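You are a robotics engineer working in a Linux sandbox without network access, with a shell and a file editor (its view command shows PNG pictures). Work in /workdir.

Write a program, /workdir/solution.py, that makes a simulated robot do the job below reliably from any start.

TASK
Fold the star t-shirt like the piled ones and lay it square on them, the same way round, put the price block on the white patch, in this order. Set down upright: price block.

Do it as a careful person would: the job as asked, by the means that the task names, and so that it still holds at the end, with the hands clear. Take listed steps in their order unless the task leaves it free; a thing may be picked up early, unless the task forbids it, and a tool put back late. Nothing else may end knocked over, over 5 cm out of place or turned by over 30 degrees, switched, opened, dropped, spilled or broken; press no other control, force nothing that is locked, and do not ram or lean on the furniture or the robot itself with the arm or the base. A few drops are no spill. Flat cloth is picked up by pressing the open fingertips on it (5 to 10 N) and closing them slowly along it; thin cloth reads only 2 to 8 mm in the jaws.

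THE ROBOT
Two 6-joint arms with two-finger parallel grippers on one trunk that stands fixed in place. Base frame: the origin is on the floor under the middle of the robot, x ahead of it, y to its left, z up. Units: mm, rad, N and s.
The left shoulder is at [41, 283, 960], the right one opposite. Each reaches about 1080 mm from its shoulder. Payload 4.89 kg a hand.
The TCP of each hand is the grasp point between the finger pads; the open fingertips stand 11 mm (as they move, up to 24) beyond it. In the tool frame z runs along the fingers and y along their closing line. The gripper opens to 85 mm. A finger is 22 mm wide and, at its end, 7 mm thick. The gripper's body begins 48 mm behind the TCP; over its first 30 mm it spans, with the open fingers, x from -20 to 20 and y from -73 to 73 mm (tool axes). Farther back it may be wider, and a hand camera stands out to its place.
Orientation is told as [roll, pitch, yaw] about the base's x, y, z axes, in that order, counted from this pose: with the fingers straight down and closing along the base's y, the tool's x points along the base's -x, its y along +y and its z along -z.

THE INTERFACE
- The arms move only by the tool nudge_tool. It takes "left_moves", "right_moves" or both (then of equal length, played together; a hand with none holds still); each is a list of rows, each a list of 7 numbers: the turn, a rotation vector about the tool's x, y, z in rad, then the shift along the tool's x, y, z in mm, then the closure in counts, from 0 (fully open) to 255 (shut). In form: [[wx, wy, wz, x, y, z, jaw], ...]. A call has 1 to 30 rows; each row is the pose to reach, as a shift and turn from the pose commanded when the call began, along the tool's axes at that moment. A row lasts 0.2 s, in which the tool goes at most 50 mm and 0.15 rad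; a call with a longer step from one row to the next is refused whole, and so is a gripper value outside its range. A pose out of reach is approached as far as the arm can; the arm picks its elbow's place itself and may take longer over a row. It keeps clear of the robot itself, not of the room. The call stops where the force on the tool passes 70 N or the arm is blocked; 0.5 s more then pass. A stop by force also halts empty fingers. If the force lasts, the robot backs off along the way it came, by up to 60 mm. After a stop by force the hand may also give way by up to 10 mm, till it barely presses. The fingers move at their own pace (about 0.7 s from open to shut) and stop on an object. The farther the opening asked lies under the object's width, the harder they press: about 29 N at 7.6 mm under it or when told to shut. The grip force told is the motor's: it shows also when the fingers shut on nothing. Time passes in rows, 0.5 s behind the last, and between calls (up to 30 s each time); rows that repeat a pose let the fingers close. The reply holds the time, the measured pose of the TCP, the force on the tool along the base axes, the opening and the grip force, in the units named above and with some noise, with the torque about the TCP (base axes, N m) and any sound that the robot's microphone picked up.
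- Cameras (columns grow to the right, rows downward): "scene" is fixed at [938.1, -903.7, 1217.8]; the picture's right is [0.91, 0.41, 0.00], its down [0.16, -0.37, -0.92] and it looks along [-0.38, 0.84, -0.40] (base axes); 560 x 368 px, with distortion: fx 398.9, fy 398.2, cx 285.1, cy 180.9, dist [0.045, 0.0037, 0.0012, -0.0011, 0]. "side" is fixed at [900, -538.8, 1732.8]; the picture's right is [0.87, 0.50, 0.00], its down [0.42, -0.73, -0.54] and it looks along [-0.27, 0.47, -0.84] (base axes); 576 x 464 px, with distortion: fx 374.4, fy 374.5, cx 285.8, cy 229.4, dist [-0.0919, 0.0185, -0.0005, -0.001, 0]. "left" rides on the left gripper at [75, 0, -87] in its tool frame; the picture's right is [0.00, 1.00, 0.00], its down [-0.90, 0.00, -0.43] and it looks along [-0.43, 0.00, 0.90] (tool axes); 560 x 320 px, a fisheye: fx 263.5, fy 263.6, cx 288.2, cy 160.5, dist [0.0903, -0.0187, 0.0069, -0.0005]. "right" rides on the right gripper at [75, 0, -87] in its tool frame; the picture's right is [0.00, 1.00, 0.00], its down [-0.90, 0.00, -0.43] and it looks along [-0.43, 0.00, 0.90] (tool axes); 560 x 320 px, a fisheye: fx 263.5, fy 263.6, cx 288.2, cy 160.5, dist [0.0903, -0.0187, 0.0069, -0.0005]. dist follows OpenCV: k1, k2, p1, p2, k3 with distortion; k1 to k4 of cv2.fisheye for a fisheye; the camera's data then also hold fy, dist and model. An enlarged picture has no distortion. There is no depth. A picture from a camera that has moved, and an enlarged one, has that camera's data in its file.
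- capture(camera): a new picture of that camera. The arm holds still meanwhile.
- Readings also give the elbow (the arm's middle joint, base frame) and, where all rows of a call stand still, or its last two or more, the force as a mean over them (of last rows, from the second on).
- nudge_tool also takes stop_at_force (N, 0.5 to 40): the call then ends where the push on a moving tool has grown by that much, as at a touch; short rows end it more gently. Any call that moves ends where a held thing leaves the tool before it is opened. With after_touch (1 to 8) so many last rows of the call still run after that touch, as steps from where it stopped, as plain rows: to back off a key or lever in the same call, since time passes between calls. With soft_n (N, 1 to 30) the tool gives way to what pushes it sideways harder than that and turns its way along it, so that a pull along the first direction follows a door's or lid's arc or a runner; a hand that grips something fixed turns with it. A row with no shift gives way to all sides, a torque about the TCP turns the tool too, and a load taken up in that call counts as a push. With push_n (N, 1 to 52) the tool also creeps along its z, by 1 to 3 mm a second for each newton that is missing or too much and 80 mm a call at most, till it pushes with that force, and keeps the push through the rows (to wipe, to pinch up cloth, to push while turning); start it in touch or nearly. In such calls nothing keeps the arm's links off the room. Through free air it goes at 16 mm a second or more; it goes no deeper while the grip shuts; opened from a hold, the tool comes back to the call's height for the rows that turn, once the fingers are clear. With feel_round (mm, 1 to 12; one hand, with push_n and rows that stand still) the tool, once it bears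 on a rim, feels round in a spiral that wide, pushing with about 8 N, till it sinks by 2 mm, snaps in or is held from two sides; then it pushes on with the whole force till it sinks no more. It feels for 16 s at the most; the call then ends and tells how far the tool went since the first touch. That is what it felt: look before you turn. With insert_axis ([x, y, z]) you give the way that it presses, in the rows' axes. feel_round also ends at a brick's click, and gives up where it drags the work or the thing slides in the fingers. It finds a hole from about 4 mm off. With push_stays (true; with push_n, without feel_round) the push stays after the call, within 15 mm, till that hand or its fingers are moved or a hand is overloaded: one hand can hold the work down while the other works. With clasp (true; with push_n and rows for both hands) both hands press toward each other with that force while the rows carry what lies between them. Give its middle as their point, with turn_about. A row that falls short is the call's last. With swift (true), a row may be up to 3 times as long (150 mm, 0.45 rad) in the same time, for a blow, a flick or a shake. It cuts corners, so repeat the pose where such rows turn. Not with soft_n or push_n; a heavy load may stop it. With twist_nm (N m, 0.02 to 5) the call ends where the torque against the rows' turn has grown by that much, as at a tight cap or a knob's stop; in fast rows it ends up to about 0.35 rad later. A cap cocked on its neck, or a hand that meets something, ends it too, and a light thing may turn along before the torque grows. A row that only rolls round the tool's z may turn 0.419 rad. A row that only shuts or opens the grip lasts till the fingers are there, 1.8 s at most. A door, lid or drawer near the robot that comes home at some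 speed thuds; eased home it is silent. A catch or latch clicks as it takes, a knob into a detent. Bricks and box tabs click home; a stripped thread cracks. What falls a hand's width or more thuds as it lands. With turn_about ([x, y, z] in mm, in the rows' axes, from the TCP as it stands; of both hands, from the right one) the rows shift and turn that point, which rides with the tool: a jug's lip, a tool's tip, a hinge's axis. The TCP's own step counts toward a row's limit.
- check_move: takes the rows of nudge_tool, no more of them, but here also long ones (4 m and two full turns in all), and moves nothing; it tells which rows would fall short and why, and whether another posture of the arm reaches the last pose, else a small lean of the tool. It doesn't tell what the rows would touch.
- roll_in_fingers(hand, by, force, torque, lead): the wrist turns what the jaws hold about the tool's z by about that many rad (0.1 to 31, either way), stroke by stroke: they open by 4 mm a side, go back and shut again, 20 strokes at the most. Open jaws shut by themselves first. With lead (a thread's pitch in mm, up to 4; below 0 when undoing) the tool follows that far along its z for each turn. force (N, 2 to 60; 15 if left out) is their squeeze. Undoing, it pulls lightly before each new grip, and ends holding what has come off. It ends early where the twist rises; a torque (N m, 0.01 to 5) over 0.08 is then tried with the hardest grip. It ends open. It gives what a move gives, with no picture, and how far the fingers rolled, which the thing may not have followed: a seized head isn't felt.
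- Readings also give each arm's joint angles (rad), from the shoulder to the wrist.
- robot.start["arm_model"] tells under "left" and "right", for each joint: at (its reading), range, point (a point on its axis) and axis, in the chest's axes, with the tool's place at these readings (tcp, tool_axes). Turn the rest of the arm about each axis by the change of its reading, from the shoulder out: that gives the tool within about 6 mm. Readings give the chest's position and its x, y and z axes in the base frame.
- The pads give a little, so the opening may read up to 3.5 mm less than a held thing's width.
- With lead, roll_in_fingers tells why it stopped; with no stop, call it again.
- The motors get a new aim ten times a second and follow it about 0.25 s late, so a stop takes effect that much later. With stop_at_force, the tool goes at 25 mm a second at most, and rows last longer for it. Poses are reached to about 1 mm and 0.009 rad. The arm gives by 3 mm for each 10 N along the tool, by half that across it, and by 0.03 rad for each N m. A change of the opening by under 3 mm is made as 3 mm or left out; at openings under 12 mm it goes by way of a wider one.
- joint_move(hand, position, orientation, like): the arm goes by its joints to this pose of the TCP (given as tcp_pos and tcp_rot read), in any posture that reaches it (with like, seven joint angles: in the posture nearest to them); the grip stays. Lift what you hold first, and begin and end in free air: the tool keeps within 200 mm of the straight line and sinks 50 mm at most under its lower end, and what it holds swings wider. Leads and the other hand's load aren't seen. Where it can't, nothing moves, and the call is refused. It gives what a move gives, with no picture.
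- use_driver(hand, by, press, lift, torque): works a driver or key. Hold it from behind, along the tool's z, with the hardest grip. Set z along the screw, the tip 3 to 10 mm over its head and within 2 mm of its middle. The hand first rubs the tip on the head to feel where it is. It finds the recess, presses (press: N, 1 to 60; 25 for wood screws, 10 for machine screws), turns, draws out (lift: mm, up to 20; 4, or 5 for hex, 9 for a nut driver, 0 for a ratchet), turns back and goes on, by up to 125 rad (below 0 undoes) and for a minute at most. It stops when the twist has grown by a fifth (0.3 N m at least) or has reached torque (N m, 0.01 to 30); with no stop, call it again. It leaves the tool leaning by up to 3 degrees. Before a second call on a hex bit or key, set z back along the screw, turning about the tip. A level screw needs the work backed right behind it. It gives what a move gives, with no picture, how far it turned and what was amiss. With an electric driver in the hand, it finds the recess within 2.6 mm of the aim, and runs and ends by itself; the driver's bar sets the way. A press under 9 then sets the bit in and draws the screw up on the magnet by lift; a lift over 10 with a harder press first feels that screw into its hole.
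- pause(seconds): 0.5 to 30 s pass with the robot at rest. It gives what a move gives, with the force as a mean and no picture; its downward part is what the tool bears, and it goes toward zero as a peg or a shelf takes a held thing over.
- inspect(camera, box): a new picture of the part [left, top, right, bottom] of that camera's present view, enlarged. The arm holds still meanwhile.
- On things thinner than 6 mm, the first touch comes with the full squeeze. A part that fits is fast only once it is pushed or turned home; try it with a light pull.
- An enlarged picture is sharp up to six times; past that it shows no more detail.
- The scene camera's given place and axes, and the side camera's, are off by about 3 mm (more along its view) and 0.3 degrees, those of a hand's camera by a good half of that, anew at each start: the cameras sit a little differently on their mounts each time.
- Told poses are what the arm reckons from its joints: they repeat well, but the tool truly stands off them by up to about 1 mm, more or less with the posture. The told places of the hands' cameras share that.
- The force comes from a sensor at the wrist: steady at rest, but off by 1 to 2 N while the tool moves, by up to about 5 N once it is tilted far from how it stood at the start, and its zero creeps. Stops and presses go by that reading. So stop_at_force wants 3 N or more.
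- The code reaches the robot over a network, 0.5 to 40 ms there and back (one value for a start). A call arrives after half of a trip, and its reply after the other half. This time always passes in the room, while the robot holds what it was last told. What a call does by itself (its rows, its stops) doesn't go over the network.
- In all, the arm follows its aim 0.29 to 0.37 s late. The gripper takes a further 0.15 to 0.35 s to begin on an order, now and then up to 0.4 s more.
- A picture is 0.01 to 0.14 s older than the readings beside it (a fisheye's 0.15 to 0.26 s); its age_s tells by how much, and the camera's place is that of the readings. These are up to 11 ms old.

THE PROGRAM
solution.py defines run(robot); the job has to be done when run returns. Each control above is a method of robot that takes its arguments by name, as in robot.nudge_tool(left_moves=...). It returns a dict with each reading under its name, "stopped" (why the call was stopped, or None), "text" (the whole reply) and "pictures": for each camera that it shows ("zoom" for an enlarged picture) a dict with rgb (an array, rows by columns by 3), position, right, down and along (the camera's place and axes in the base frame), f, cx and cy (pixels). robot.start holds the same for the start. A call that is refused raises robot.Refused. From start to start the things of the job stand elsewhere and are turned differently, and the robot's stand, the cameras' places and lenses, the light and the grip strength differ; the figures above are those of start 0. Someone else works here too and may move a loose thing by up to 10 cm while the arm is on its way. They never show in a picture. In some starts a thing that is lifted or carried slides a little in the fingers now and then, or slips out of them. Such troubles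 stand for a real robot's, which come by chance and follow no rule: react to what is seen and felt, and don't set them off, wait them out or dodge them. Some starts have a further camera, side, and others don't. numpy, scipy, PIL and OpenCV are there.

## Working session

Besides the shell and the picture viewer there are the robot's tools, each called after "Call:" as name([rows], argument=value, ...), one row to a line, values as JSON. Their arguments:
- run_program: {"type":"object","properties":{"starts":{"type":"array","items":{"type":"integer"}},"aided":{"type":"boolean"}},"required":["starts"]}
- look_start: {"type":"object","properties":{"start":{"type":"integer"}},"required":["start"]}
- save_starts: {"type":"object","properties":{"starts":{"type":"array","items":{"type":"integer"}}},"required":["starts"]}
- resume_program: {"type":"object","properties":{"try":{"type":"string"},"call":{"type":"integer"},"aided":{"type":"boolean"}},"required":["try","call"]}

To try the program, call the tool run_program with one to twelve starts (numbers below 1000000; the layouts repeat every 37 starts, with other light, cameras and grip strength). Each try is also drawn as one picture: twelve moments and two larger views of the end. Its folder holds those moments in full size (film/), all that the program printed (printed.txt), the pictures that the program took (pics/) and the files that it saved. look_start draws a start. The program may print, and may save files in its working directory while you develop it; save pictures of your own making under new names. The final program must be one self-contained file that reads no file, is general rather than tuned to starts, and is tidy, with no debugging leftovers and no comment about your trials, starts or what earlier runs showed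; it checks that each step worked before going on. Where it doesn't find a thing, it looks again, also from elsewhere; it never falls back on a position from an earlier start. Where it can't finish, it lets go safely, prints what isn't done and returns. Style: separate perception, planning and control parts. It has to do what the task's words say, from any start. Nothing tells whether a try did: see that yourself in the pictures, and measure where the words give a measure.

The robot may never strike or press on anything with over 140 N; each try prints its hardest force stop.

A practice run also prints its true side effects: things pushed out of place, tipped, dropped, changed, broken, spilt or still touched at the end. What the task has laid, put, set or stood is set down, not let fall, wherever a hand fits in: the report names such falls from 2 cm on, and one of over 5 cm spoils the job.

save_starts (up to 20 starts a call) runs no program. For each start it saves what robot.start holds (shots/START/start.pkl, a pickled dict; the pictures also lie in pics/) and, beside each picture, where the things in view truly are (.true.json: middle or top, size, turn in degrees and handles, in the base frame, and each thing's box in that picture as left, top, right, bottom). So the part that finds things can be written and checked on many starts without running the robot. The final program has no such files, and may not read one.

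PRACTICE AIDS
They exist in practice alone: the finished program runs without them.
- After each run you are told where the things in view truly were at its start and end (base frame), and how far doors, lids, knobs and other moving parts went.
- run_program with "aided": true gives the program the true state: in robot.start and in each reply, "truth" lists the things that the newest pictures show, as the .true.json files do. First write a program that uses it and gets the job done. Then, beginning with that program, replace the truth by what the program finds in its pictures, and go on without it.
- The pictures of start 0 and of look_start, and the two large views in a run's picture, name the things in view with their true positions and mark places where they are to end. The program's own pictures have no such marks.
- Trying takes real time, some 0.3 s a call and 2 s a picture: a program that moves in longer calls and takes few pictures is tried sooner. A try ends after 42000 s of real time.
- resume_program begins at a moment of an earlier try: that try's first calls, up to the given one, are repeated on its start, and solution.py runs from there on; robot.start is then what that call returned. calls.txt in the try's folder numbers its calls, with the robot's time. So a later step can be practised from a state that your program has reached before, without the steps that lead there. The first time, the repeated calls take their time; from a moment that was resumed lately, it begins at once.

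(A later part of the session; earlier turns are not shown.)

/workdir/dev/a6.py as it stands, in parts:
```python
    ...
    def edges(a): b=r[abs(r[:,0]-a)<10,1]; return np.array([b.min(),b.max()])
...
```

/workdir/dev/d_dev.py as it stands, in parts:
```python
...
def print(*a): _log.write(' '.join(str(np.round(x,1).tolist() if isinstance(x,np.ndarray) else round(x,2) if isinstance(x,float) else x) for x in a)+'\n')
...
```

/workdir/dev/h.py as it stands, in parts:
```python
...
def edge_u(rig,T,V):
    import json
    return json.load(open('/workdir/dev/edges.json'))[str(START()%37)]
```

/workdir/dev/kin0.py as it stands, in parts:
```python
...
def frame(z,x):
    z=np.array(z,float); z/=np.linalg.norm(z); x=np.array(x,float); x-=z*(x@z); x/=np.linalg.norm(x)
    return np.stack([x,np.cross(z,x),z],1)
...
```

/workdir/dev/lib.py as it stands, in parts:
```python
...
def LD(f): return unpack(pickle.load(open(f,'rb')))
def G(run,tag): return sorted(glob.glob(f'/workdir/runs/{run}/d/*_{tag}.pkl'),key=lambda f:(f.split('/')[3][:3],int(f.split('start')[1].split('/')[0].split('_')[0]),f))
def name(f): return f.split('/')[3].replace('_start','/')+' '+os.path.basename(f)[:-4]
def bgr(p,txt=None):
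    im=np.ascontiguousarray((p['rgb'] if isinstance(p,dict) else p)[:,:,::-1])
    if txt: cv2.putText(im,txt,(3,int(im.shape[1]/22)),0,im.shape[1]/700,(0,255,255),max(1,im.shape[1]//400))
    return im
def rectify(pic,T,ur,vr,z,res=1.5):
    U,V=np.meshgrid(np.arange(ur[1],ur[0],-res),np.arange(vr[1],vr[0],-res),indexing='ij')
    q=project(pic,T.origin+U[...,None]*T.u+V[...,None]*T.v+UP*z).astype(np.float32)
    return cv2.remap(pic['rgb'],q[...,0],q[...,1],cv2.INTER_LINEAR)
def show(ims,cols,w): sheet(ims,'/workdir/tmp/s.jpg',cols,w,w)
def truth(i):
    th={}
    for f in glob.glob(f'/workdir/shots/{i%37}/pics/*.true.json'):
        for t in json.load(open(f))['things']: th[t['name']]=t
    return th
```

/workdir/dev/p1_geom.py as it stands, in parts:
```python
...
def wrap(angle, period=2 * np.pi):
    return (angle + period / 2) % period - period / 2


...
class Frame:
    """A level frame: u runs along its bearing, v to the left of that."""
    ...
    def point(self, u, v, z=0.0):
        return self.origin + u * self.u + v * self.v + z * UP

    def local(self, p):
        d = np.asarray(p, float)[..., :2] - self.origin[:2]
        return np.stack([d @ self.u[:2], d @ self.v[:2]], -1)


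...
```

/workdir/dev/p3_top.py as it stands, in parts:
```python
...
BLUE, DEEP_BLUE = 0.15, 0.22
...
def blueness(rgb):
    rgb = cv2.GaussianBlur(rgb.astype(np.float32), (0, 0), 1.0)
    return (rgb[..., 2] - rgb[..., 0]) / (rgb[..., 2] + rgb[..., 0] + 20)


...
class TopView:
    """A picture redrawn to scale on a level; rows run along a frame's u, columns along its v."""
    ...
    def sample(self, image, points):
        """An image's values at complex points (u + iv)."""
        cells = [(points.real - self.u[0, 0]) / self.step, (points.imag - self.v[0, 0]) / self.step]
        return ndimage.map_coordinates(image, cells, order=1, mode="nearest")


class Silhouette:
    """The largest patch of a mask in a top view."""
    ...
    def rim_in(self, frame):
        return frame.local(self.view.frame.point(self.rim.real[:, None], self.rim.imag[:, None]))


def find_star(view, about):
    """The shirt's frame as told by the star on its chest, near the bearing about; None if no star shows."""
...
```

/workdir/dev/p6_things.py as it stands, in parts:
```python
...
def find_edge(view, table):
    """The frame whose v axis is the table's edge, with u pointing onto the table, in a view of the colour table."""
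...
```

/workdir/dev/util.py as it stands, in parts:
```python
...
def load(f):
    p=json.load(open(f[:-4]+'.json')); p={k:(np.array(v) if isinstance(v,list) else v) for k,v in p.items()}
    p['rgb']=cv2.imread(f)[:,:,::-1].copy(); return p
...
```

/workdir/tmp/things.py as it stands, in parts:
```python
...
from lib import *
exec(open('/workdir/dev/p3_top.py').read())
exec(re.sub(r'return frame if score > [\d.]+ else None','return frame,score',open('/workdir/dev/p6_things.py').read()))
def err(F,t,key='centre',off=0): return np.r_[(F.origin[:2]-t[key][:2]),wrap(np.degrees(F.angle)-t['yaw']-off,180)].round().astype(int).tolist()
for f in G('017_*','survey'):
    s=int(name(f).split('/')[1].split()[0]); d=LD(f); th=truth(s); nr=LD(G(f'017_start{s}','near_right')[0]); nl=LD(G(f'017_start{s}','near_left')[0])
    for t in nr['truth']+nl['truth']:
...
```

View /workdir/start0/pics/000_side.png

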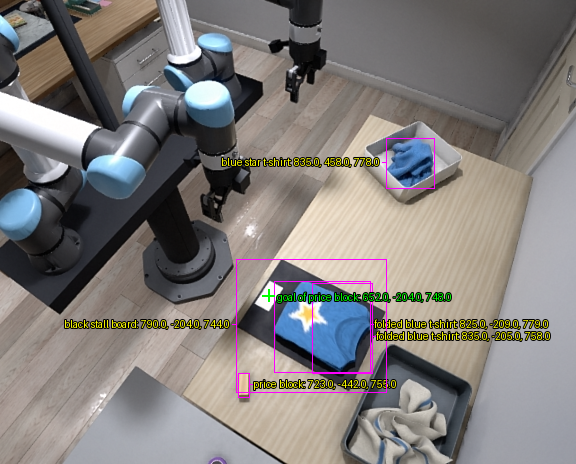

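```bash
cd /workdir; ls runs/017_start2888 runs/017_start2888/d; cat runs/017_start2888/log.txt | cut -c1-230; cat dev/clear.py; cat dev/edges.json; cat dev/sheet.py
```

```text
runs/017_start2888:
calls.txt
d
film
film.png
log.txt
pics
printed.txt
solution.py

runs/017_start2888/d:
01_survey.pkl
02_near_left.pkl
03_near_right.pkl
04_hang.pkl
05_hang.pkl
06_diag.pkl
07_C.pkl
08_half.pkl
09_peel.pkl
10_half.pkl
11_peel.pkl
12_over.pkl
13_rev.pkl
14_laid.pkl
15_piled.pkl
16_end.pkl
17_again_left.pkl
18_again_right.pkl
19_carry.pkl
20_placed.pkl
{'obl': 0.48, 'a': -26, 'span': 41, 'untwist': 0, 'stroke': ((60, 110), (-20, 55))}
   t=2.5 r=1 n=9 r:[510, -200, 1310] F[0.3, 0.4, 0.3] gap 85.2/0.0 l:[510, 400, 1310] F[0.1, -0.7, -0.6] gap 85.2/0.1  
   t=5.0 r=4 n=9 l:[800, 414, 1219] F[0.0, -0.5, -0.4] gap 85.2/0.0 r:[761, -267, 1212] F[-0.6, 0.6, 0.1] gap 85.2/0.1  
   t=8.6 r=16 n=14 l:[896, 289, 811] F[-0.4, -0.6, -0.1] gap 3.3/22.6 r:[472, -253, 1087] F[0.0, -0.1, 1.2] gap 85.2/0.1  
   t=11.7 r=45 n=12 l:[850, 455, 922] F[-0.4, -1.1, -0.4] gap 30.0/0.0  
   t=15.2 r=119 n=11 l:[857, 591, 798] F[0.2, -1.2, 0.7] gap 7.5/25.5  
   t=19.7 r=264 n=18 l:[746, 110, 1210] F[0.5, 0.6, -1.0] gap 6.9/23.8  
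   t=22.3 r=325 n=10 r:[694, -72, 945] F[-1.7, -0.8, -0.2] gap 85.2/0.1  
   truth [[753, 80, 1009], [794, 109, 1105], [816, 30, 1106], [720, 135, 944]] [844.0, 50.0, 1105.0] 0.12
   t=24.8 r=387 n=9 r:[578, 68, 945] F[-0.2, 0.1, 1.0] gap 85.2/0.0  
   truth [[753, 80, 1009], [794, 109, 1105], [816, 30, 1107], [720, 137, 944]] [844.0, 50.0, 1105.0] 0.12
   t=26.7 r=435 n=6 r:[612, -9, 972] F[-0.9, 0.2, 0.0] gap 85.2/0.1  
   truth [[753, 80, 1009], [794, 108, 1105], [816, 30, 1106], [720, 136, 944]] [843.0, 49.0, 1105.0] 0.12
TARGET 3 3 [-1.5, -0.5, -3.0] 260.07
   t=29.7 r=506 n=11 r:[716, 134, 957] F[-1.1, -0.6, 0.3] gap 2.4/26.8  
   t=31.7 r=551 n=6 l:[746, 211, 1175] F[1.0, -0.2, -0.5] gap 6.9/23.5 r:[747, -9, 1176] F[-0.4, 0.5, 0.4] gap 2.4/26.7  
   t=33.9 r=585 n=3 l:[746, 211, 1176] F[0.7, 0.0, -0.7] gap 85.2/0.0  
   t=35.6 r=605 n=5 l:[545, 341, 1175] F[0.5, 0.7, -1.3] gap 85.2/0.1 r:[746, 90, 1329] F[-0.6, -0.2, -0.3] gap 2.4/27.1  
   t=38.0 r=635 n=9 l:[658, 259, 910] F[0.3, 0.0, -0.3] gap 85.2/0.1  
   truth [[685, 115, 1039], [693, 89, 878], [781, 187, 899], [751, 94, 1315]] [809.0, 80.0, 1126.0] 0.13
   t=40.5 r=664 n=9 l:[575, 98, 910] F[1.7, -1.3, -1.5] gap 85.2/0.1  
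   truth [[686, 115, 1039], [691, 91, 879], [780, 179, 897], [751, 94, 1315]] [810.0, 77.0, 1127.0] 0.13
   t=42.5 r=687 n=6 l:[592, 180, 915] F[1.0, 0.1, -0.7] gap 85.2/0.0  
   truth [[686, 115, 1039], [691, 92, 879], [780, 180, 897], [751, 94, 1315]] [810.0, 78.0, 1127.0] 0.13
TARGET 1 1 [6.5, -3.0, 6.0] 440.27
   t=46.6 r=741 n=11 l:[695, 90, 901] F[1.2, 0.3, -0.9] gap 3.6/7.0  
   t=49.9 r=790 n=13 l:[563, 389, 1117] F[0.5, -0.2, -0.9] gap 3.6/7.0 r:[565, -38, 1117] F[0.5, 0.8, 0.8] gap 2.4/26.9  
   t=53.4 r=863 n=14 l:[903, 402, 788] F[-0.3, -1.0, -1.2] gap 3.6/6.7 r:[904, -48, 789] F[0.1, 1.1, -0.4] gap 2.4/26.8  
   t=55.8 r=905 n=6 r:[889, -55, 875] F[0.3, -0.4, -0.4] gap 44.7/0.0  
   t=58.3 r=940 n=9 r:[665, 163, 1090] F[0.5, 0.0, 0.0] gap 84.9/0.1  
diag [[150, 414], [229, 599], [-15, 494], [312, 141], [79, 247]] [1.0, 41.0, 3.0, 4.0] 0.71 top 73.0
fit 0.99 0.7 [73.1, 234.6] -138.14 [[-177.0, -82.3], [-359.3, -167.4], [-107.5, -252.0], [-115.5, 229.1], [-12.7, -5.3]]
shoulder [25.5, 386.6] -56
pinch tilt {'right': np.float64(0.0)}
   t=60.5 r=972 n=6 r:[680, 190, 834] F[0.0, 0.3, -0.3] gap 30.0/0.2  
   t=61.7 r=991 n=3 r:[680, 190, 766] F[-0.6, -0.4, 3.3] gap 30.0/0.5  
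   t=69.8 r=1148 n=9 r:[680, 190, 766] F[1.3, 0.3, 7.3] gap 4.5/3.4  
W 308.82
um 324
   t=74.0 r=1205 n=17 l:[964, 382, 1159] F[0.2, -2.8, -2.2] gap 3.9/8.1 r:[964, 6, 1152] F[-0.4, 3.1, 1.0] gap 2.1/27.1  
   t=77.7 r=1253 n=15 l:[613, 382, 785] F[-0.1, -3.2, -0.3] gap 3.9/7.6 r:[613, 11, 782] F[1.1, 2.7, 1.1] gap 2.1/27.1  
   t=80.3 r=1281 n=6 l:[598, 383, 871] F[0.0, 0.5, -0.5] gap 45.3/0.0 r:[603, 1, 868] F[-0.6, 0.2, -0.2] gap 44.7/0.0  
   t=83.4 r=1285 n=12 l:[740, 173, 1197] F[-0.6, 0.5, -0.1] gap 85.2/0.0 r:[595, -218, 977] F[-0.2, 0.7, -0.2] gap 85.2/0.2  
C [[211, 601], [-43, 591], [33, 268], [328, 290], [96, 181]] [2.0, 2.0, 1.0, 7.0] 0.86 top 22.0
star [93.3, 161.6] -86.08 [[-430.4, 147.5], [-437.7, -106.6], [-110.3, -52.9], [-112.1, 242.9], [-19.2, 4.0]]
hem -433.93 mid edges -134.26 158.18
pinch tilt {'left': np.float64(0.0), 'right': np.float64(0.0)}
   t=86.8 r=1289 n=9 l:[872, 192, 835] F[0.6, -0.4, -0.1] gap 32.1/0.2 r:[614, 177, 832] F[-0.1, 0.0, 0.3] gap 31.5/0.0  
   t=88.1 r=1297 n=3 l:[872, 192, 766] F[-0.6, -0.3, 2.5] gap 32.1/0.7 r:[614, 177, 766] F[-1.7, -1.1, 9.6] gap 32.1/0.4  
   t=96.1 r=1413 n=9 l:[873, 192, 767] F[-0.8, 0.5, 6.7] gap 4.8/7.0 r:[614, 178, 767] F[0.5, 1.4, 6.7] gap 2.1/26.9  
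   t=98.0 r=1441 n=2 l:[875, 195, 820] F[-0.2, -0.9, -0.6] gap 4.5/6.1 r:[611, 176, 820] F[-0.2, 0.5, -0.4] gap 2.1/27.3  
duo (0, 0) [0.0, 0.0]
   t=101.4 r=1483 n=13 l:[911, -12, 1012] F[-0.1, 0.2, -1.0] gap 4.5/5.1 r:[655, -16, 1016] F[-0.2, 1.0, -0.2] gap 2.1/26.3  
   t=104.6 r=1530 n=12 l:[918, 244, 780] F[-0.9, -0.8, -0.3] gap 4.5/5.8 r:[653, 243, 780] F[-0.3, -0.1, 0.3] gap 2.1/27.3  
   t=107.5 r=1562 n=9 l:[919, 244, 914] F[-0.3, -0.6, -0.1] gap 22.5/0.0 r:[654, 243, 913] F[-0.1, 0.7, -0.2] gap 21.9/0.0  
   t=110.3 r=1565 n=11 l:[741, 137, 1178] F[-0.6, -1.0, -0.9] gap 85.2/0.1 r:[594, -216, 978] F[-0.3, 0.8, -0.2] gap 85.2/0.0  
half [[276, 252], [8, 291], [-35, 296], [298, 345], [126, 231]] [2.0, 2.0, 1.0, 8.0] 0.49 top 42.0
half -90.96 fold -230.42 -0.0 end -28.0 truth [[-33.6, 155.1], [-68.1, -113.5], [-72.4, -156.6], [-126.9, 175.5], [-10.1, 5.4]]
   t=113.5 r=1568 n=12 l:[683, 302, 927] F[0.0, -0.3, 0.5] gap 33.9/0.1  
pinch tilt {'left': np.float64(0.3), 'right': np.float64(0.0)}
   t=115.9 r=1570 n=8 l:[683, 242, 834] F[0.0, 0.4, 0.2] gap 33.9/0.0 r:[678, 52, 831] F[0.2, -0.1, 0.5] gap 41.1/0.1  
   t=117.2 r=1585 n=3 l:[683, 242, 768] F[-1.6, 0.0, 9.2] gap 34.5/1.3 r:[679, 52, 765] F[-0.5, 0.5, 6.2] gap 41.7/0.3  
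   t=119.6 r=1647 n=9 l:[683, 243, 768] F[-0.2, -2.2, 7.6] gap 2.7/26.8 r:[678, 51, 767] F[0.1, 1.7, 7.8] gap 3.6/26.9  
   t=121.7 r=1701 n=7 r:[677, 81, 833] F[0.6, 0.4, -0.1] gap 3.6/26.7 l:[682, 243, 796] F[-1.1, 0.4, 0.8] gap 2.7/26.3  
   truth [[908, 50, 742], [657, 86, 789], [649, 116, 761], [951, 148, 748]] [752.0, 48.0, 771.0] 0.43
PINCH gaps 2.7 3.6 [[-28.2, 133.2], [-60.0, -118.4], [-89.9, -126.9], [-126.9, 174.5]]
   t=123.1 r=1736 n=4 l:[683, 243, 770] F[-0.2, -1.0, 1.7] gap 2.7/27.1 r:[676, 51, 768] F[-0.5, 1.2, 2.3] gap 3.6/26.8  
   t=126.2 r=1790 n=9 l:[683, 252, 900] F[-0.2, -0.7, 0.5] gap 39.6/0.1 r:[674, 49, 898] F[-0.9, 1.0, -0.1] gap 40.5/0.0  
   t=129.4 r=1793 n=13 l:[741, 138, 1179] F[0.2, 0.1, -0.6] gap 85.2/0.2 r:[593, -217, 979] F[0.0, 0.6, -0.9] gap 85.2/0.1  
half [[255, 248], [-14, 276], [-8, 306], [298, 345], [108, 227]] [2.0, 4.0, 2.0, 8.0] 0.48 top 33.0
half -91.61 fold -230.24 0.01 end -34.03 truth [[-30.1, 151.7], [-50.6, -118.0], [-80.8, -112.8], [-128.3, 192.0], [-5.0, 5.4]]
   t=132.6 r=1797 n=12 l:[668, 305, 927] F[-0.2, 0.1, -0.2] gap 33.9/0.1  
pinch tilt {'left': np.float64(0.3), 'right': np.float64(0.0)}
   t=134.8 r=1799 n=8 l:[667, 245, 835] F[0.0, 0.2, 0.3] gap 33.9/0.1 r:[659, 53, 831] F[-0.1, 0.9, 0.6] gap 41.1/0.1  
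   t=136.1 r=1812 n=3 l:[668, 245, 767] F[-1.4, -0.1, 6.8] gap 34.5/1.0 r:[660, 53, 764] F[-0.7, 0.5, 5.9] gap 41.7/0.9  
   t=138.5 r=1880 n=9 l:[667, 245, 768] F[-0.8, -0.5, 6.6] gap 3.9/8.9 r:[659, 52, 767] F[2.2, 3.3, 6.8] gap 3.6/27.0  
   t=140.6 r=1933 n=7 r:[659, 82, 833] F[-0.2, 0.6, -0.4] gap 3.6/27.0 l:[667, 245, 795] F[-0.8, -0.6, -0.2] gap 3.9/8.0  
   truth [[890, 43, 742], [633, 87, 802], [649, 113, 760], [948, 141, 749]] [734.0, 45.0, 763.0] 0.43
PINCH gaps 3.9 3.6 [[-21.6, 132.9], [-58.4, -125.2], [-84.8, -109.9], [-121.2, 188.2]]
te 0.4
duo (0, 0) [0.3, 0.2]
   t=143.7 r=1992 n=11 l:[778, 242, 1144] F[0.1, -1.4, 0.0] gap 3.6/8.7 r:[769, 45, 1142] F[-0.4, 1.7, 0.3] gap 3.6/26.4  
duo (0, 0.3, np.float64(0.4)) [0.4, 0.3]
   t=149.4 r=2081 n=24 l:[713, -268, 1168] F[2.4, 0.0, -1.2] gap 3.6/7.3 r:[910, -282, 1172] F[-1.6, 0.8, 0.3] gap 3.3/26.4  
   truth [[895, -339, 908], [907, -297, 1124], [843, -301, 1069], [851, -244, 823]] [940.0, -255.0, 1067.0] 0.15
   t=152.3 r=2127 n=10 l:[721, -104, 975] F[1.7, -0.3, -0.8] gap 3.6/7.7 r:[917, -113, 974] F[-1.4, -0.1, 0.5] gap 3.3/26.6  
   t=155.1 r=2193 n=10 l:[716, -285, 830] F[1.8, 0.3, -0.7] gap 3.6/7.7 r:[914, -296, 832] F[-1.8, 0.8, 0.3] gap 3.3/26.7  
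   t=158.2 r=2235 n=9 l:[703, -285, 961] F[0.1, -0.6, -1.3] gap 25.5/0.1 r:[915, -305, 964] F[-0.1, 0.7, -0.6] gap 26.4/0.1  
   t=162.4 r=2238 n=17 r:[809, -207, 1097] F[-0.2, 0.3, -0.1] gap 85.2/0.1 l:[594, 442, 980] F[-0.5, -1.0, 0.2] gap 85.2/0.0  
piled [[64, -72], [75, -66], [16, -28], [20, -35], [114, 10]] [51.0, 53.0, 82.0, 52.0] 0.26 top 96.0
piled [[-128.3, 17.8], [-110.5, -84.9], [77.9, -105.7], [115.9, 65.0]] [([826.0, -209.0, 779.0], -91.0), ([836.0, -207.0, 758.0], -94.0)] [826.0, -209.0, 0.0]
   t=165.0 r=2242 n=9 l:[772, 587, 1192] F[0.2, -0.5, -0.3] gap 85.2/0.1 r:[748, -428, 954] F[-0.9, 0.5, -0.6] gap 85.2/0.0  
   t=168.5 r=2248 n=14 l:[849, 455, 809] F[-0.5, -0.1, 0.3] gap 2.7/22.6  
   t=171.6 r=2252 n=12 l:[895, 289, 918] F[0.5, -0.3, -0.5] gap 30.0/0.0  
   t=177.2 r=2256 n=22 r:[711, -429, 766] F[-0.5, 0.6, 0.1] gap 26.1/27.0  
   t=180.7 r=2265 n=14 r:[652, -198, 782] F[0.0, 0.2, -0.2] gap 26.1/26.4  
   t=182.0 r=2279 n=4 r:[653, -198, 774] F[0.7, 0.6, 1.1] gap 26.1/27.4 stopped in row 4 (right hand): the force on the tool changed by as much as was asked; the commanded pose now lies on the 
   t=184.2 r=2306 n=5 r:[652, -199, 864] F[0.0, 0.5, -0.5] gap 50.1/0.0  
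   t=187.5 r=2308 n=13 r:[684, -198, 956] F[-0.6, 0.7, -0.8] gap 85.2/0.1  
def arm_spheres(t,R,pts,ax):
    z=R[:,2]; w=t-242*z; off=pts[1]-pts[0]
    def seg(a,b,n): return [a+(b-a)*s for s in np.linspace(0,1,n)]
    groups=[[t-10*z,t+R@[0,30,-40],t+R@[0,-30,-40]],seg(t-60*z,t-142*z,3),seg(t-170*z,w-10*z,3),[t+R@[75,0,-87]],seg(w,pts[4],3)[1:],[pts[4]+unit(pts[4]-w)*40],
            seg(pts[4],pts[3],3)[1:],seg(pts[3],pts[2],8)[1:],seg(pts[1],pts[2]+off,8)]
    return np.array([p for g in groups for p in g]),np.array([i for i,g in enumerate(groups) for p in g])
{"2":-56,"9":-64,"17":-65,"4":-51,"11":-60,"23":-58,"5":-53,"13":-66,"25":-53,"7":-59,"16":-55,"26":-58}
import sys,cv2,numpy as np,glob,os
def sheet(files,out,cols=3,w=560,h=None):
    ims=[]
    for f in files:
        im=cv2.imread(f) if isinstance(f,str) else f
        s=w/im.shape[1]
        if h: s=min(s,h/im.shape[0])
        im=cv2.resize(im,None,fx=s,fy=s,interpolation=cv2.INTER_AREA if s<1 else cv2.INTER_CUBIC)
        if isinstance(f,str): cv2.putText(im,os.path.basename(f)[:-4],(3,14),0,0.5,(0,255,255),1)
        ims.append(im)
    rows=[]
    for a in range(0,len(ims),cols):
        r=ims[a:a+cols]; H=max(i.shape[0] for i in r)
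        row=np.zeros((H,w*cols,3),np.uint8)
        for k,i in enumerate(r): row[:i.shape[0],k*w:k*w+min(w,i.shape[1])]=i[:,:w]
        rows.append(row)
    cv2.imwrite(out,np.vstack(rows))
if __name__=='__main__':
    cols=int(sys.argv[1]); w=int(sys.argv[2])
    sheet(sys.argv[3:],'/workdir/tmp/s.jpg',cols,w,w)
```

```bash
cd /workdir; ls shots | tr '\n' ' '; ls shots/0 shots/0/pics; python3 - <<'E'
import sys; sys.path.insert(0,'/workdir/dev')
from lib import *
ims=[]
for i in range(37):
    d=pickle.load(open(f'/workdir/shots/{i}/start.pkl','rb')); p=d['pictures']
    ims.append(bgr(p['scene'],f'{i} {"side" if "side" in p else ""}'))
show(ims,7,280)
for i in range(37):
    th=truth(i); 
    def g(n,k='centre'): return (np.round(th[n][k][:2]).astype(int).tolist(),round(th[n].get('yaw',0))) if n in th else None
    print(i,g('white patch','top'),g('folded blue t-shirt'),g('price block'),g('white tub'),[n for n in th if n not in('white patch','folded blue t-shirt','price block','white tub','blue star t-shirt','black stall board')])
E
```

```text
0 1 10 11 12 13 14 15 16 17 18 19 2 20 21 22 23 24 25 26 27 28 29 3 30 31 32 33 34 35 36 4 5 6 7 8 9 shots/0:
pics
start.pkl

shots/0/pics:
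000_left.json
000_left.png
000_left.true.json
000_right.json
000_right.png
000_right.true.json
000_scene.json
000_scene.png
000_scene.true.json
000_side.json
000_side.png
000_side.true.json
0 ([652, -204], -90) ([835, -205], -91) ([723, -442], 123) None []
1 ([748, -326], -89) None ([833, -511], 90) None []
2 ([654, -197], -92) ([836, -207], -94) ([712, -428], 123) ([850, 414], -70) []
3 ([656, -275], -88) ([840, -267], -89) ([701, -462], 96) None []
4 ([699, -272], -89) ([882, -267], -90) ([784, -497], 84) ([846, 309], -62) []
5 ([705, -199], -92) ([887, -207], -93) ([764, -429], 62) ([816, 368], -104) []
6 ([600, -208], -92) ([782, -217], -94) ([656, -409], 91) None []
7 ([654, -140], -89) ([837, -136], -90) ([723, -347], 93) ([737, 415], -88) []
8 ([596, 317], -44) ([724, 447], -46) ([858, 215], 113) ([241, 859], -58) []
9 ([558, -324], -92) ([740, -332], -93) ([586, -536], 58) ([667, 295], -102) ['grey tub', 'tea towel']
10 ([609, -213], -89) ([792, -209], -90) ([631, -420], 59) None []
11 ([562, -170], -90) ([744, -170], -91) ([631, -388], 78) ([778, 415], -92) []
12 ([660, 117], -91) None ([754, -101], 71) None []
13 ([712, -170], -90) ([894, -171], -91) ([772, -360], 99) ([825, 486], -73) []
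14 ([760, -289], -87) None ([843, -475], 114) None []
15 ([699, -240], -91) None ([727, -496], 114) None []
16 ([606, -222], -85) ([790, -205], -87) ([695, -414], 97) ([775, 348], -68) []
17 ([605, -115], -94) ([787, -130], -95) ([689, -299], 116) ([823, 504], -84) []
18 ([761, -102], -90) None ([809, -322], 96) None []
19 ([709, -140], -90) ([891, -139], -91) ([782, -363], 102) None []
20 ([706, -277], -86) None ([748, -485], 79) None []
21 ([706, -330], -89) ([888, -327], -90) ([795, -500], 81) None []
22 ([708, -260], -90) ([880, -264], -88) ([755, -471], 109) None []
23 ([558, -173], -91) ([740, -177], -92) ([626, -395], 108) ([752, 436], -91) []
24 ([712, -270], -90) ([894, -271], -91) ([779, -446], 99) None []
25 ([654, -236], -93) ([836, -247], -94) ([764, -478], 77) ([780, 303], -99) []
26 ([709, -247], -89) ([891, -245], -91) ([792, -475], 105) ([854, 344], -68) []
27 ([605, -251], -87) ([789, -239], -88) ([675, -465], 123) ([728, 347], -79) []
28 ([507, 36], -86) ([691, 52], -87) ([597, -174], 111) ([714, 727], -109) []
29 ([753, -237], -90) ([935, -239], -92) ([806, -450], 123) None []
30 ([612, -320], -90) ([794, -320], -91) ([663, -506], 82) ([765, 281], -110) []
31 ([607, -273], -93) ([789, -286], -95) ([681, -463], 73) ([740, 346], -95) []
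32 ([592, 257], -45) ([722, 385], -47) ([802, 174], 129) ([239, 818], -70) []
33 ([603, -181], -91) ([785, -187], -93) ([635, -352], 100) ([806, 448], -100) []
34 ([762, -220], -90) None ([776, -417], 89) None []
35 ([654, -140], -91) ([826, -146], -89) ([757, -345], 127) None []
36 ([754, -241], -90) None ([827, -410], 97) ([858, 456], -100) []
```

View /workdir/tmp/s.jpg

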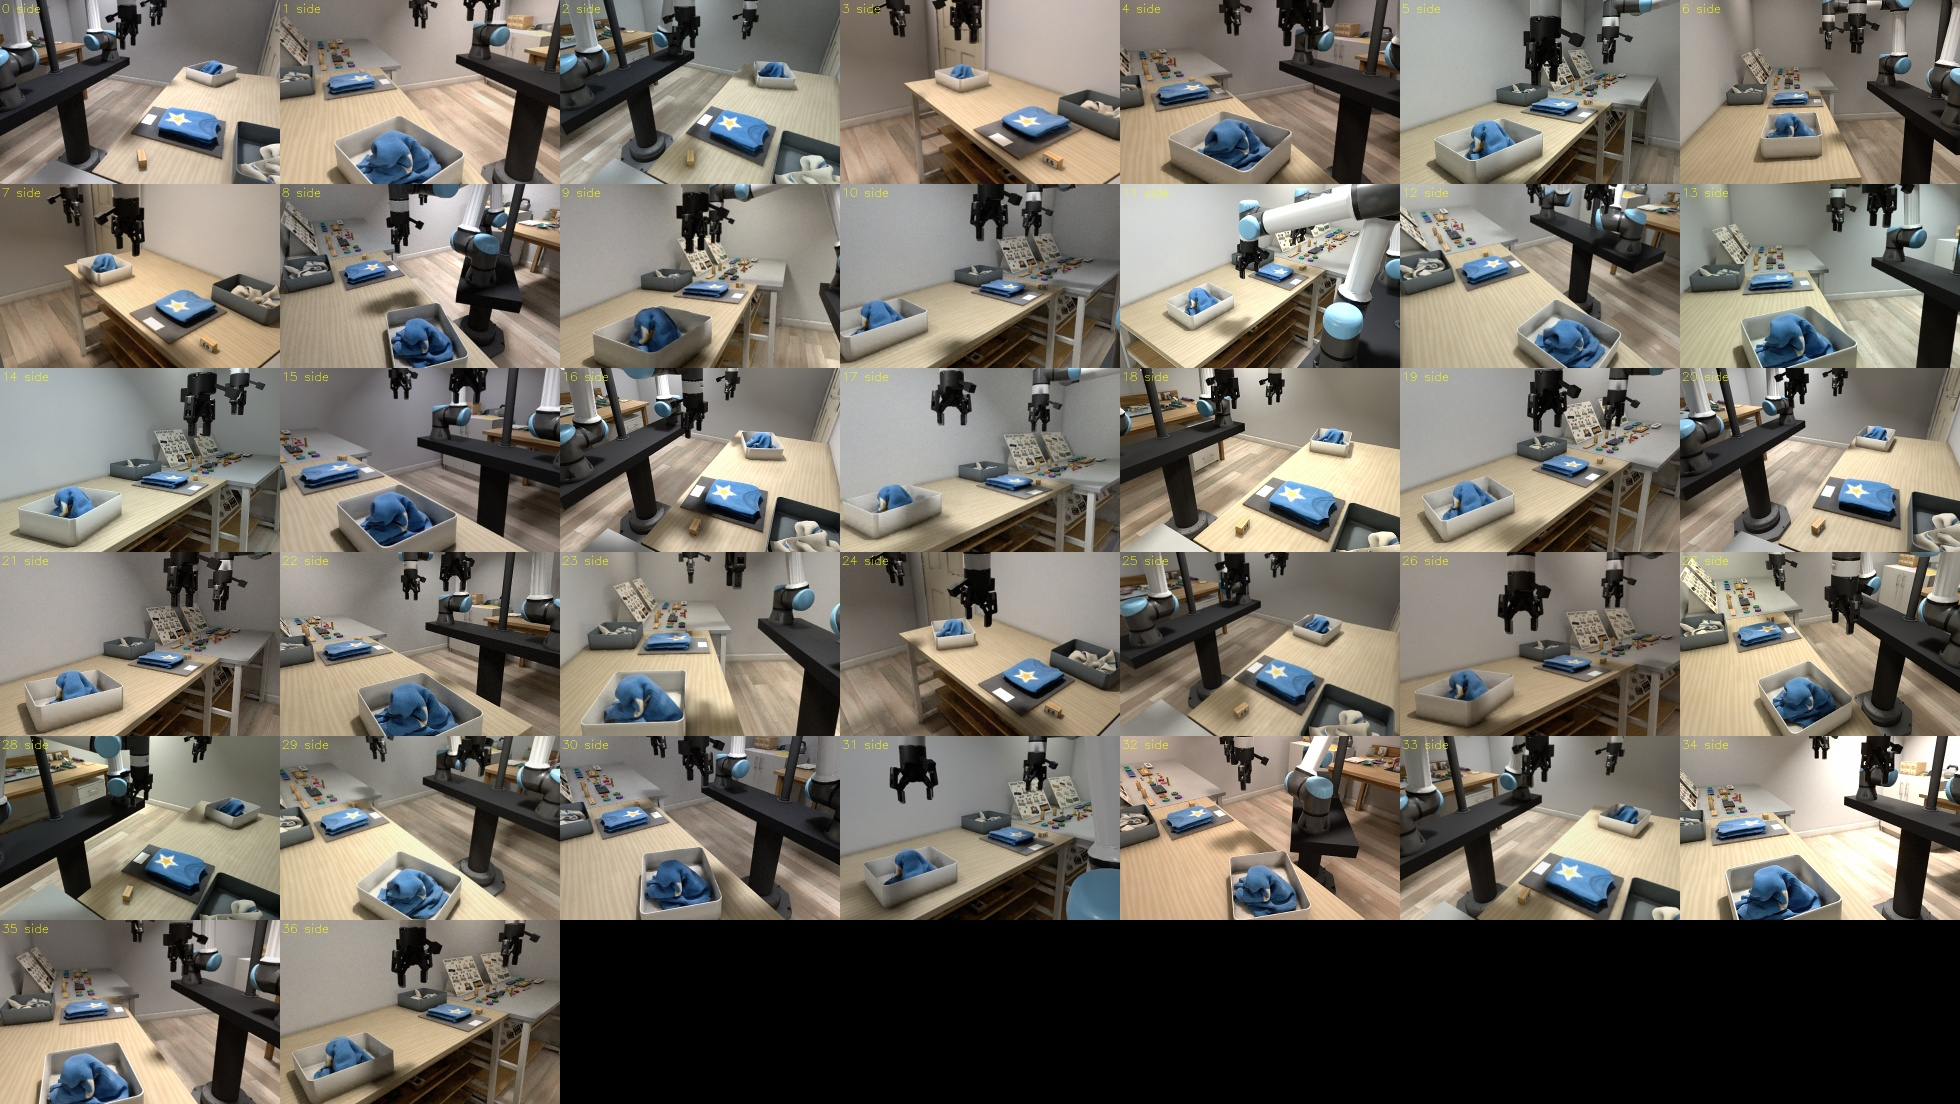

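```bash
cd /workdir; cat > tmp/t2.py <<'E'
import sys,time,re; sys.path.insert(0,'/workdir/dev')
from lib import *
exec(open('/workdir/dev/p3_top.py').read())
exec(re.sub(r'return frame if score > [\d.]+ else None','return frame,score',open('/workdir/dev/p6_things.py').read()))
EDG=json.load(open('/workdir/dev/edges.json')); ims=[]
for f in G('017_*','survey'):
    s=int(name(f).split('/')[1].split()[0]); d=LD(f); th=truth(s); nr=LD(G(f'017_start{s}','near_right')[0])
    fs=sorted([t for t in nr['truth'] if t['name'].startswith('folded')],key=lambda t:-t['centre'][2])
    T=Frame(th['white patch']['top'],0); z=nr['pics'][1]; P=Frame(fs[0]['centre'],np.radians(fs[0]['yaw']+90))
    v=TopView(z,P,(-150,150),(-130,130),785); S=find_star(v,0); sil=Silhouette(v,blueness(v.rgb)>BLUE)
    (cu,cv_),(a,b),ang=cv2.minAreaRect(sil.rim_in(P).astype(np.float32))
    o=[s,'star',P.local(S.point(-161,0)).round(1),round(np.degrees(S.angle-P.angle),1),'rect',np.round([cu,cv_,a,b,wrap(ang,90)],1),fs[0].get('size'),fs[0].get('top_z'),'low',P.local(fs[1]['centre']).round() if len(fs)>1 else '']
    for p in d['pics']:
        tab=TopView(p,T,(0,200),(150,350),740,2.0); col=np.median(tab.rgb.reshape(-1,3),0)
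        v=TopView(p,T,(-160,40),(130,500),740,2.0); F,q=find_edge(v,col); o+=['|',round(T.local(F.origin)[0]),round(np.degrees(F.angle),1),round(q,3)]
    L=Frame(T.point(0,865),-np.pi/2); v=TopView(p,L,(-100,100),(-30,400),740,2.0); F,q=find_edge(v,col); o+=['end',round(T.local(F.origin)[1]),round(np.degrees(F.angle),1),round(q,3)]
    print(*o,EDG[str(s%37)])
    ims.append(bgr(rectify(p,T,(-200,600),(-400,1000),740,3),str(s)))
print(fs[0])
show(ims,3,466)
E
python3 tmp/t2.py
```

```text
2888 star [-46.1  -2. ] 0.4 rect [-2.500e+00 -4.100e+00  2.170e+02  1.829e+02  1.000e-01] [189.0, 229.0, 21.0] None low  | -62 -0.0 0.023 | -66 -0.0 0.031 end 853 -90.6 0.003 -56
2932 star [-49.1  -0.1] 0.8 rect [-4.800e+00 -1.300e+00  2.187e+02  1.830e+02  2.000e-01] [189.0, 229.0, 21.0] None low  | -66 -0.0 0.014 | -62 0.6 0.011 end 879 -90.0 0.01 -64
2977 star [-49.    3.5] -0.2 rect [ -4.9   0.5 218.2 183.    0. ] [189.0, 229.0, 21.0] None low  | -60 -0.0 0.022 | -80 -0.0 0.008 end 877 -90.0 0.003 -65
3001 star [-48.   -0.3] -0.1 rect [ -4.6  -2.5 221.9 186.    0. ] [189.0, 229.0, 21.0] None low  | -60 -0.0 0.032 | -62 -0.0 0.03 end 881 -90.6 0.005 -51
3045 star [-44.5   0.9] 0.8 rect [-2.000e-01 -1.000e-01  2.188e+02  1.834e+02  2.000e-01] [189.0, 229.0, 21.0] None low  | -64 -1.1 0.01 | -70 -0.0 0.018 end 877 -90.9 0.003 -60
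3094 star [-45.4  -2. ] 0.2 rect [ -0.9  -4.  220.2 183.    0. ] [189.0, 229.0, 21.0] None low  | -132 9.1 0.009 | -64 -0.0 0.017 end 875 -91.4 0.003 -58
3113 star [-44.3   3.5] 0.9 rect [ -1.3   2.3 219.7 182.8   0.8] [189.0, 229.0, 21.0] None low  | -64 0.9 0.026 | -64 -0.0 0.033 end 861 -90.6 0.004 -53
3158 star [-46.8   0.7] 0.7 rect [-3.900e+00 -4.000e-01  2.233e+02  1.871e+02  2.000e-01] [189.0, 229.0, 21.0] None low  | -74 0.6 0.027 | -70 -0.0 0.036 end 879 -89.4 0.005 -66
3207 star [-46.8   2.7] -0.2 rect [ -3.    0.9 183.5 219.3  -0.5] [189.0, 229.0, 21.0] None low  | -60 -0.0 0.012 | -66 -0.6 0.011 end 843 -90.9 0.005 -53
3226 star [-49.5   0.3] 0.7 rect [ -6.3  -1.4 221.6 185.7   0.5] [189.0, 229.0, 21.0] None low  | -64 -0.0 0.018 | -64 0.6 0.024 end 861 -87.7 0.002 -59
3272 star [-49.4   3.9] 0.3 rect [ -5.3   2.  185.6 220.3  -0. ] [189.0, 229.0, 21.0] None low  | -72 -2.3 0.007 | -80 -1.4 0.009 end 885 -89.1 0.007 -55
3319 star [-50.    3.1] 0.2 rect [ -6.3   1.2 218.5 181.5   0. ] [189.0, 229.0, 21.0] None low  | -70 -0.0 0.027 | -70 -0.0 0.033 end 857 -90.6 0.005 -58
{'name': 'folded blue t-shirt', 'centre': [881.0, -250.0, 779.0], 'size': [189.0, 229.0, 21.0], 'yaw': -88.0, 'tilt': 0, 'foot_top_z': [769.0, 790.0]}
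```

View /workdir/tmp/s.jpg

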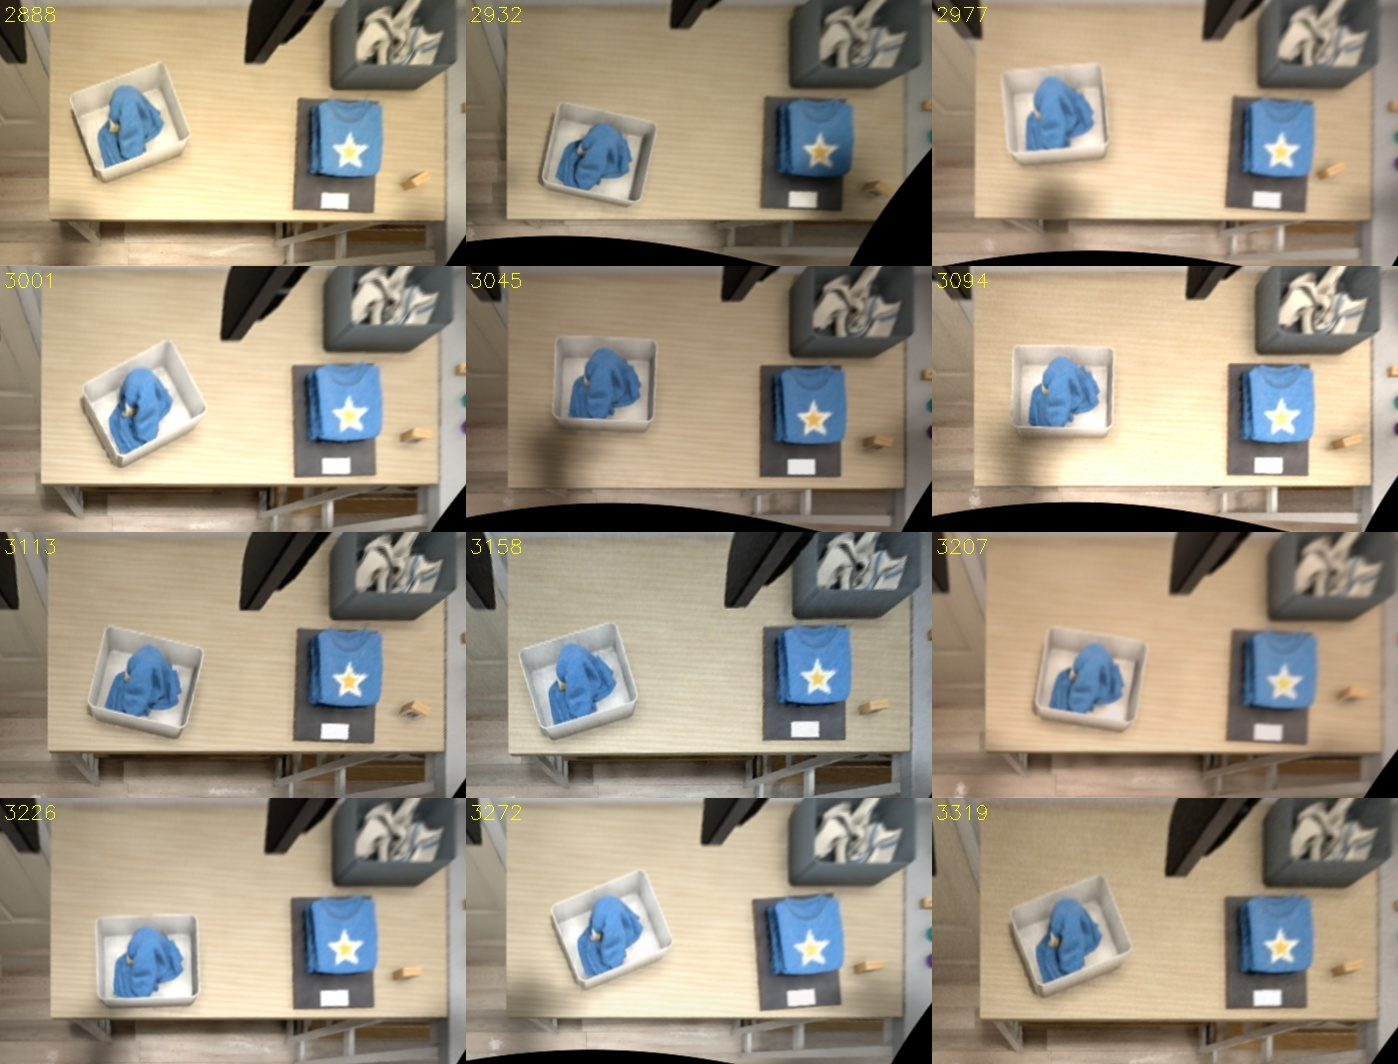

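```bash
cd /workdir; cat > tmp/t3.py <<'E'
import sys,time,re; sys.path.insert(0,'/workdir/dev')
from lib import *
exec(open('/workdir/dev/p3_top.py').read())
def find_edge(view):
    light = ndimage.gaussian_filter(np.log(view.rgb + 10.0), (3 / view.step, 6 / view.step, 0), order=(1, 0, 0))
    step = np.linalg.norm(light,axis=-1) / view.step * ndimage.binary_erosion(view.seen, iterations=5, border_value=1)
    v = view.v[0] - view.v[0].mean()
    def scores(slope):
        return np.percentile(view.sample(step, view.u + slope * v + 1j * view.v),30,axis=1)
    slopes=np.arange(-0.2, 0.2, 0.005); table=np.array([scores(s) for s in slopes]); best=table.max(0)
    peaks=np.flatnonzero((best==ndimage.maximum_filter1d(best,9))&(best>0.35*best.max())); k=peaks[-1]
    return Frame(view.frame.point(view.u[k, 0], view.v[0].mean()), view.frame.angle - np.arctan(slopes[table[:,k].argmax()])), best[k],best.max(),best[k+8:].max()
EDG=json.load(open('/workdir/dev/edges.json')); ims=[]
for f in G('017_*','survey'):
    s=int(name(f).split('/')[1].split()[0]); d=LD(f); th=truth(s); T=Frame(th['white patch']['top'],0); o=[s]
    for p in d['pics']:
        v=TopView(p,T,(-160,40),(140,500),740,2.0); F,*q=find_edge(v); o+=['|',round(T.local(F.origin)[0]),round(np.degrees(F.angle),1),(np.array(q)*1000).round().astype(int)]
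    L=Frame(T.point(0,865),-np.pi/2); v=TopView(p,L,(-100,60),(-30,450),740,2.0); F,*q=find_edge(v); o+=['end',round(T.local(F.origin)[1]),round(np.degrees(F.angle),1),(np.array(q)*1000).round().astype(int)]
    print(*o,EDG[str(s%37)])
E
python3 tmp/t3.py
```

```text
2888 | -60 -0.0 [178 178   5] | -62 -0.0 [171 171   7] end 853 -90.0 [50 50  1] -56
2932 | -60 -0.0 [103 103  12] | -58 -0.0 [85 85 10] end 879 -90.0 [96 96  2] -64
2977 | -58 -0.0 [139 139   5] | -58 -0.0 [141 141   7] end 871 -90.6 [37 37  1] -65
3001 | -58 -0.0 [162 162  11] | -62 -0.0 [186 186  14] end 877 -90.0 [57 57  1] -51
3045 | -60 -0.0 [91 91  8] | -66 -0.0 [93 93 10] end 875 -90.0 [31 31  4] -60
3094 | -58 -0.0 [97 97  7] | -58 -0.0 [68 68  6] end 875 -90.0 [32 32  3] -58
3113 | -56 -0.0 [151 151  11] | -66 -0.0 [190 190  16] end 857 -90.0 [44 44  1] -53
3158 | -66 -0.0 [149 149   9] | -70 -0.0 [195 195  11] end 875 -90.0 [44 44  3] -66
3207 | -56 -0.0 [132 132   8] | -62 -0.0 [134 134   9] end 839 -90.0 [37 37  1] -53
3226 | -60 -0.0 [159 159  11] | -60 -0.0 [170 170  11] end 849 -90.0 [49 49  1] -59
3272 | -60 -0.0 [143 143   7] | -58 -0.0 [146 146   6] end 879 -90.0 [34 34  1] -55
3319 | -72 -0.6 [139 139  11] | -70 -0.0 [139 139   9] end 857 -90.0 [35 35  2] -58
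```

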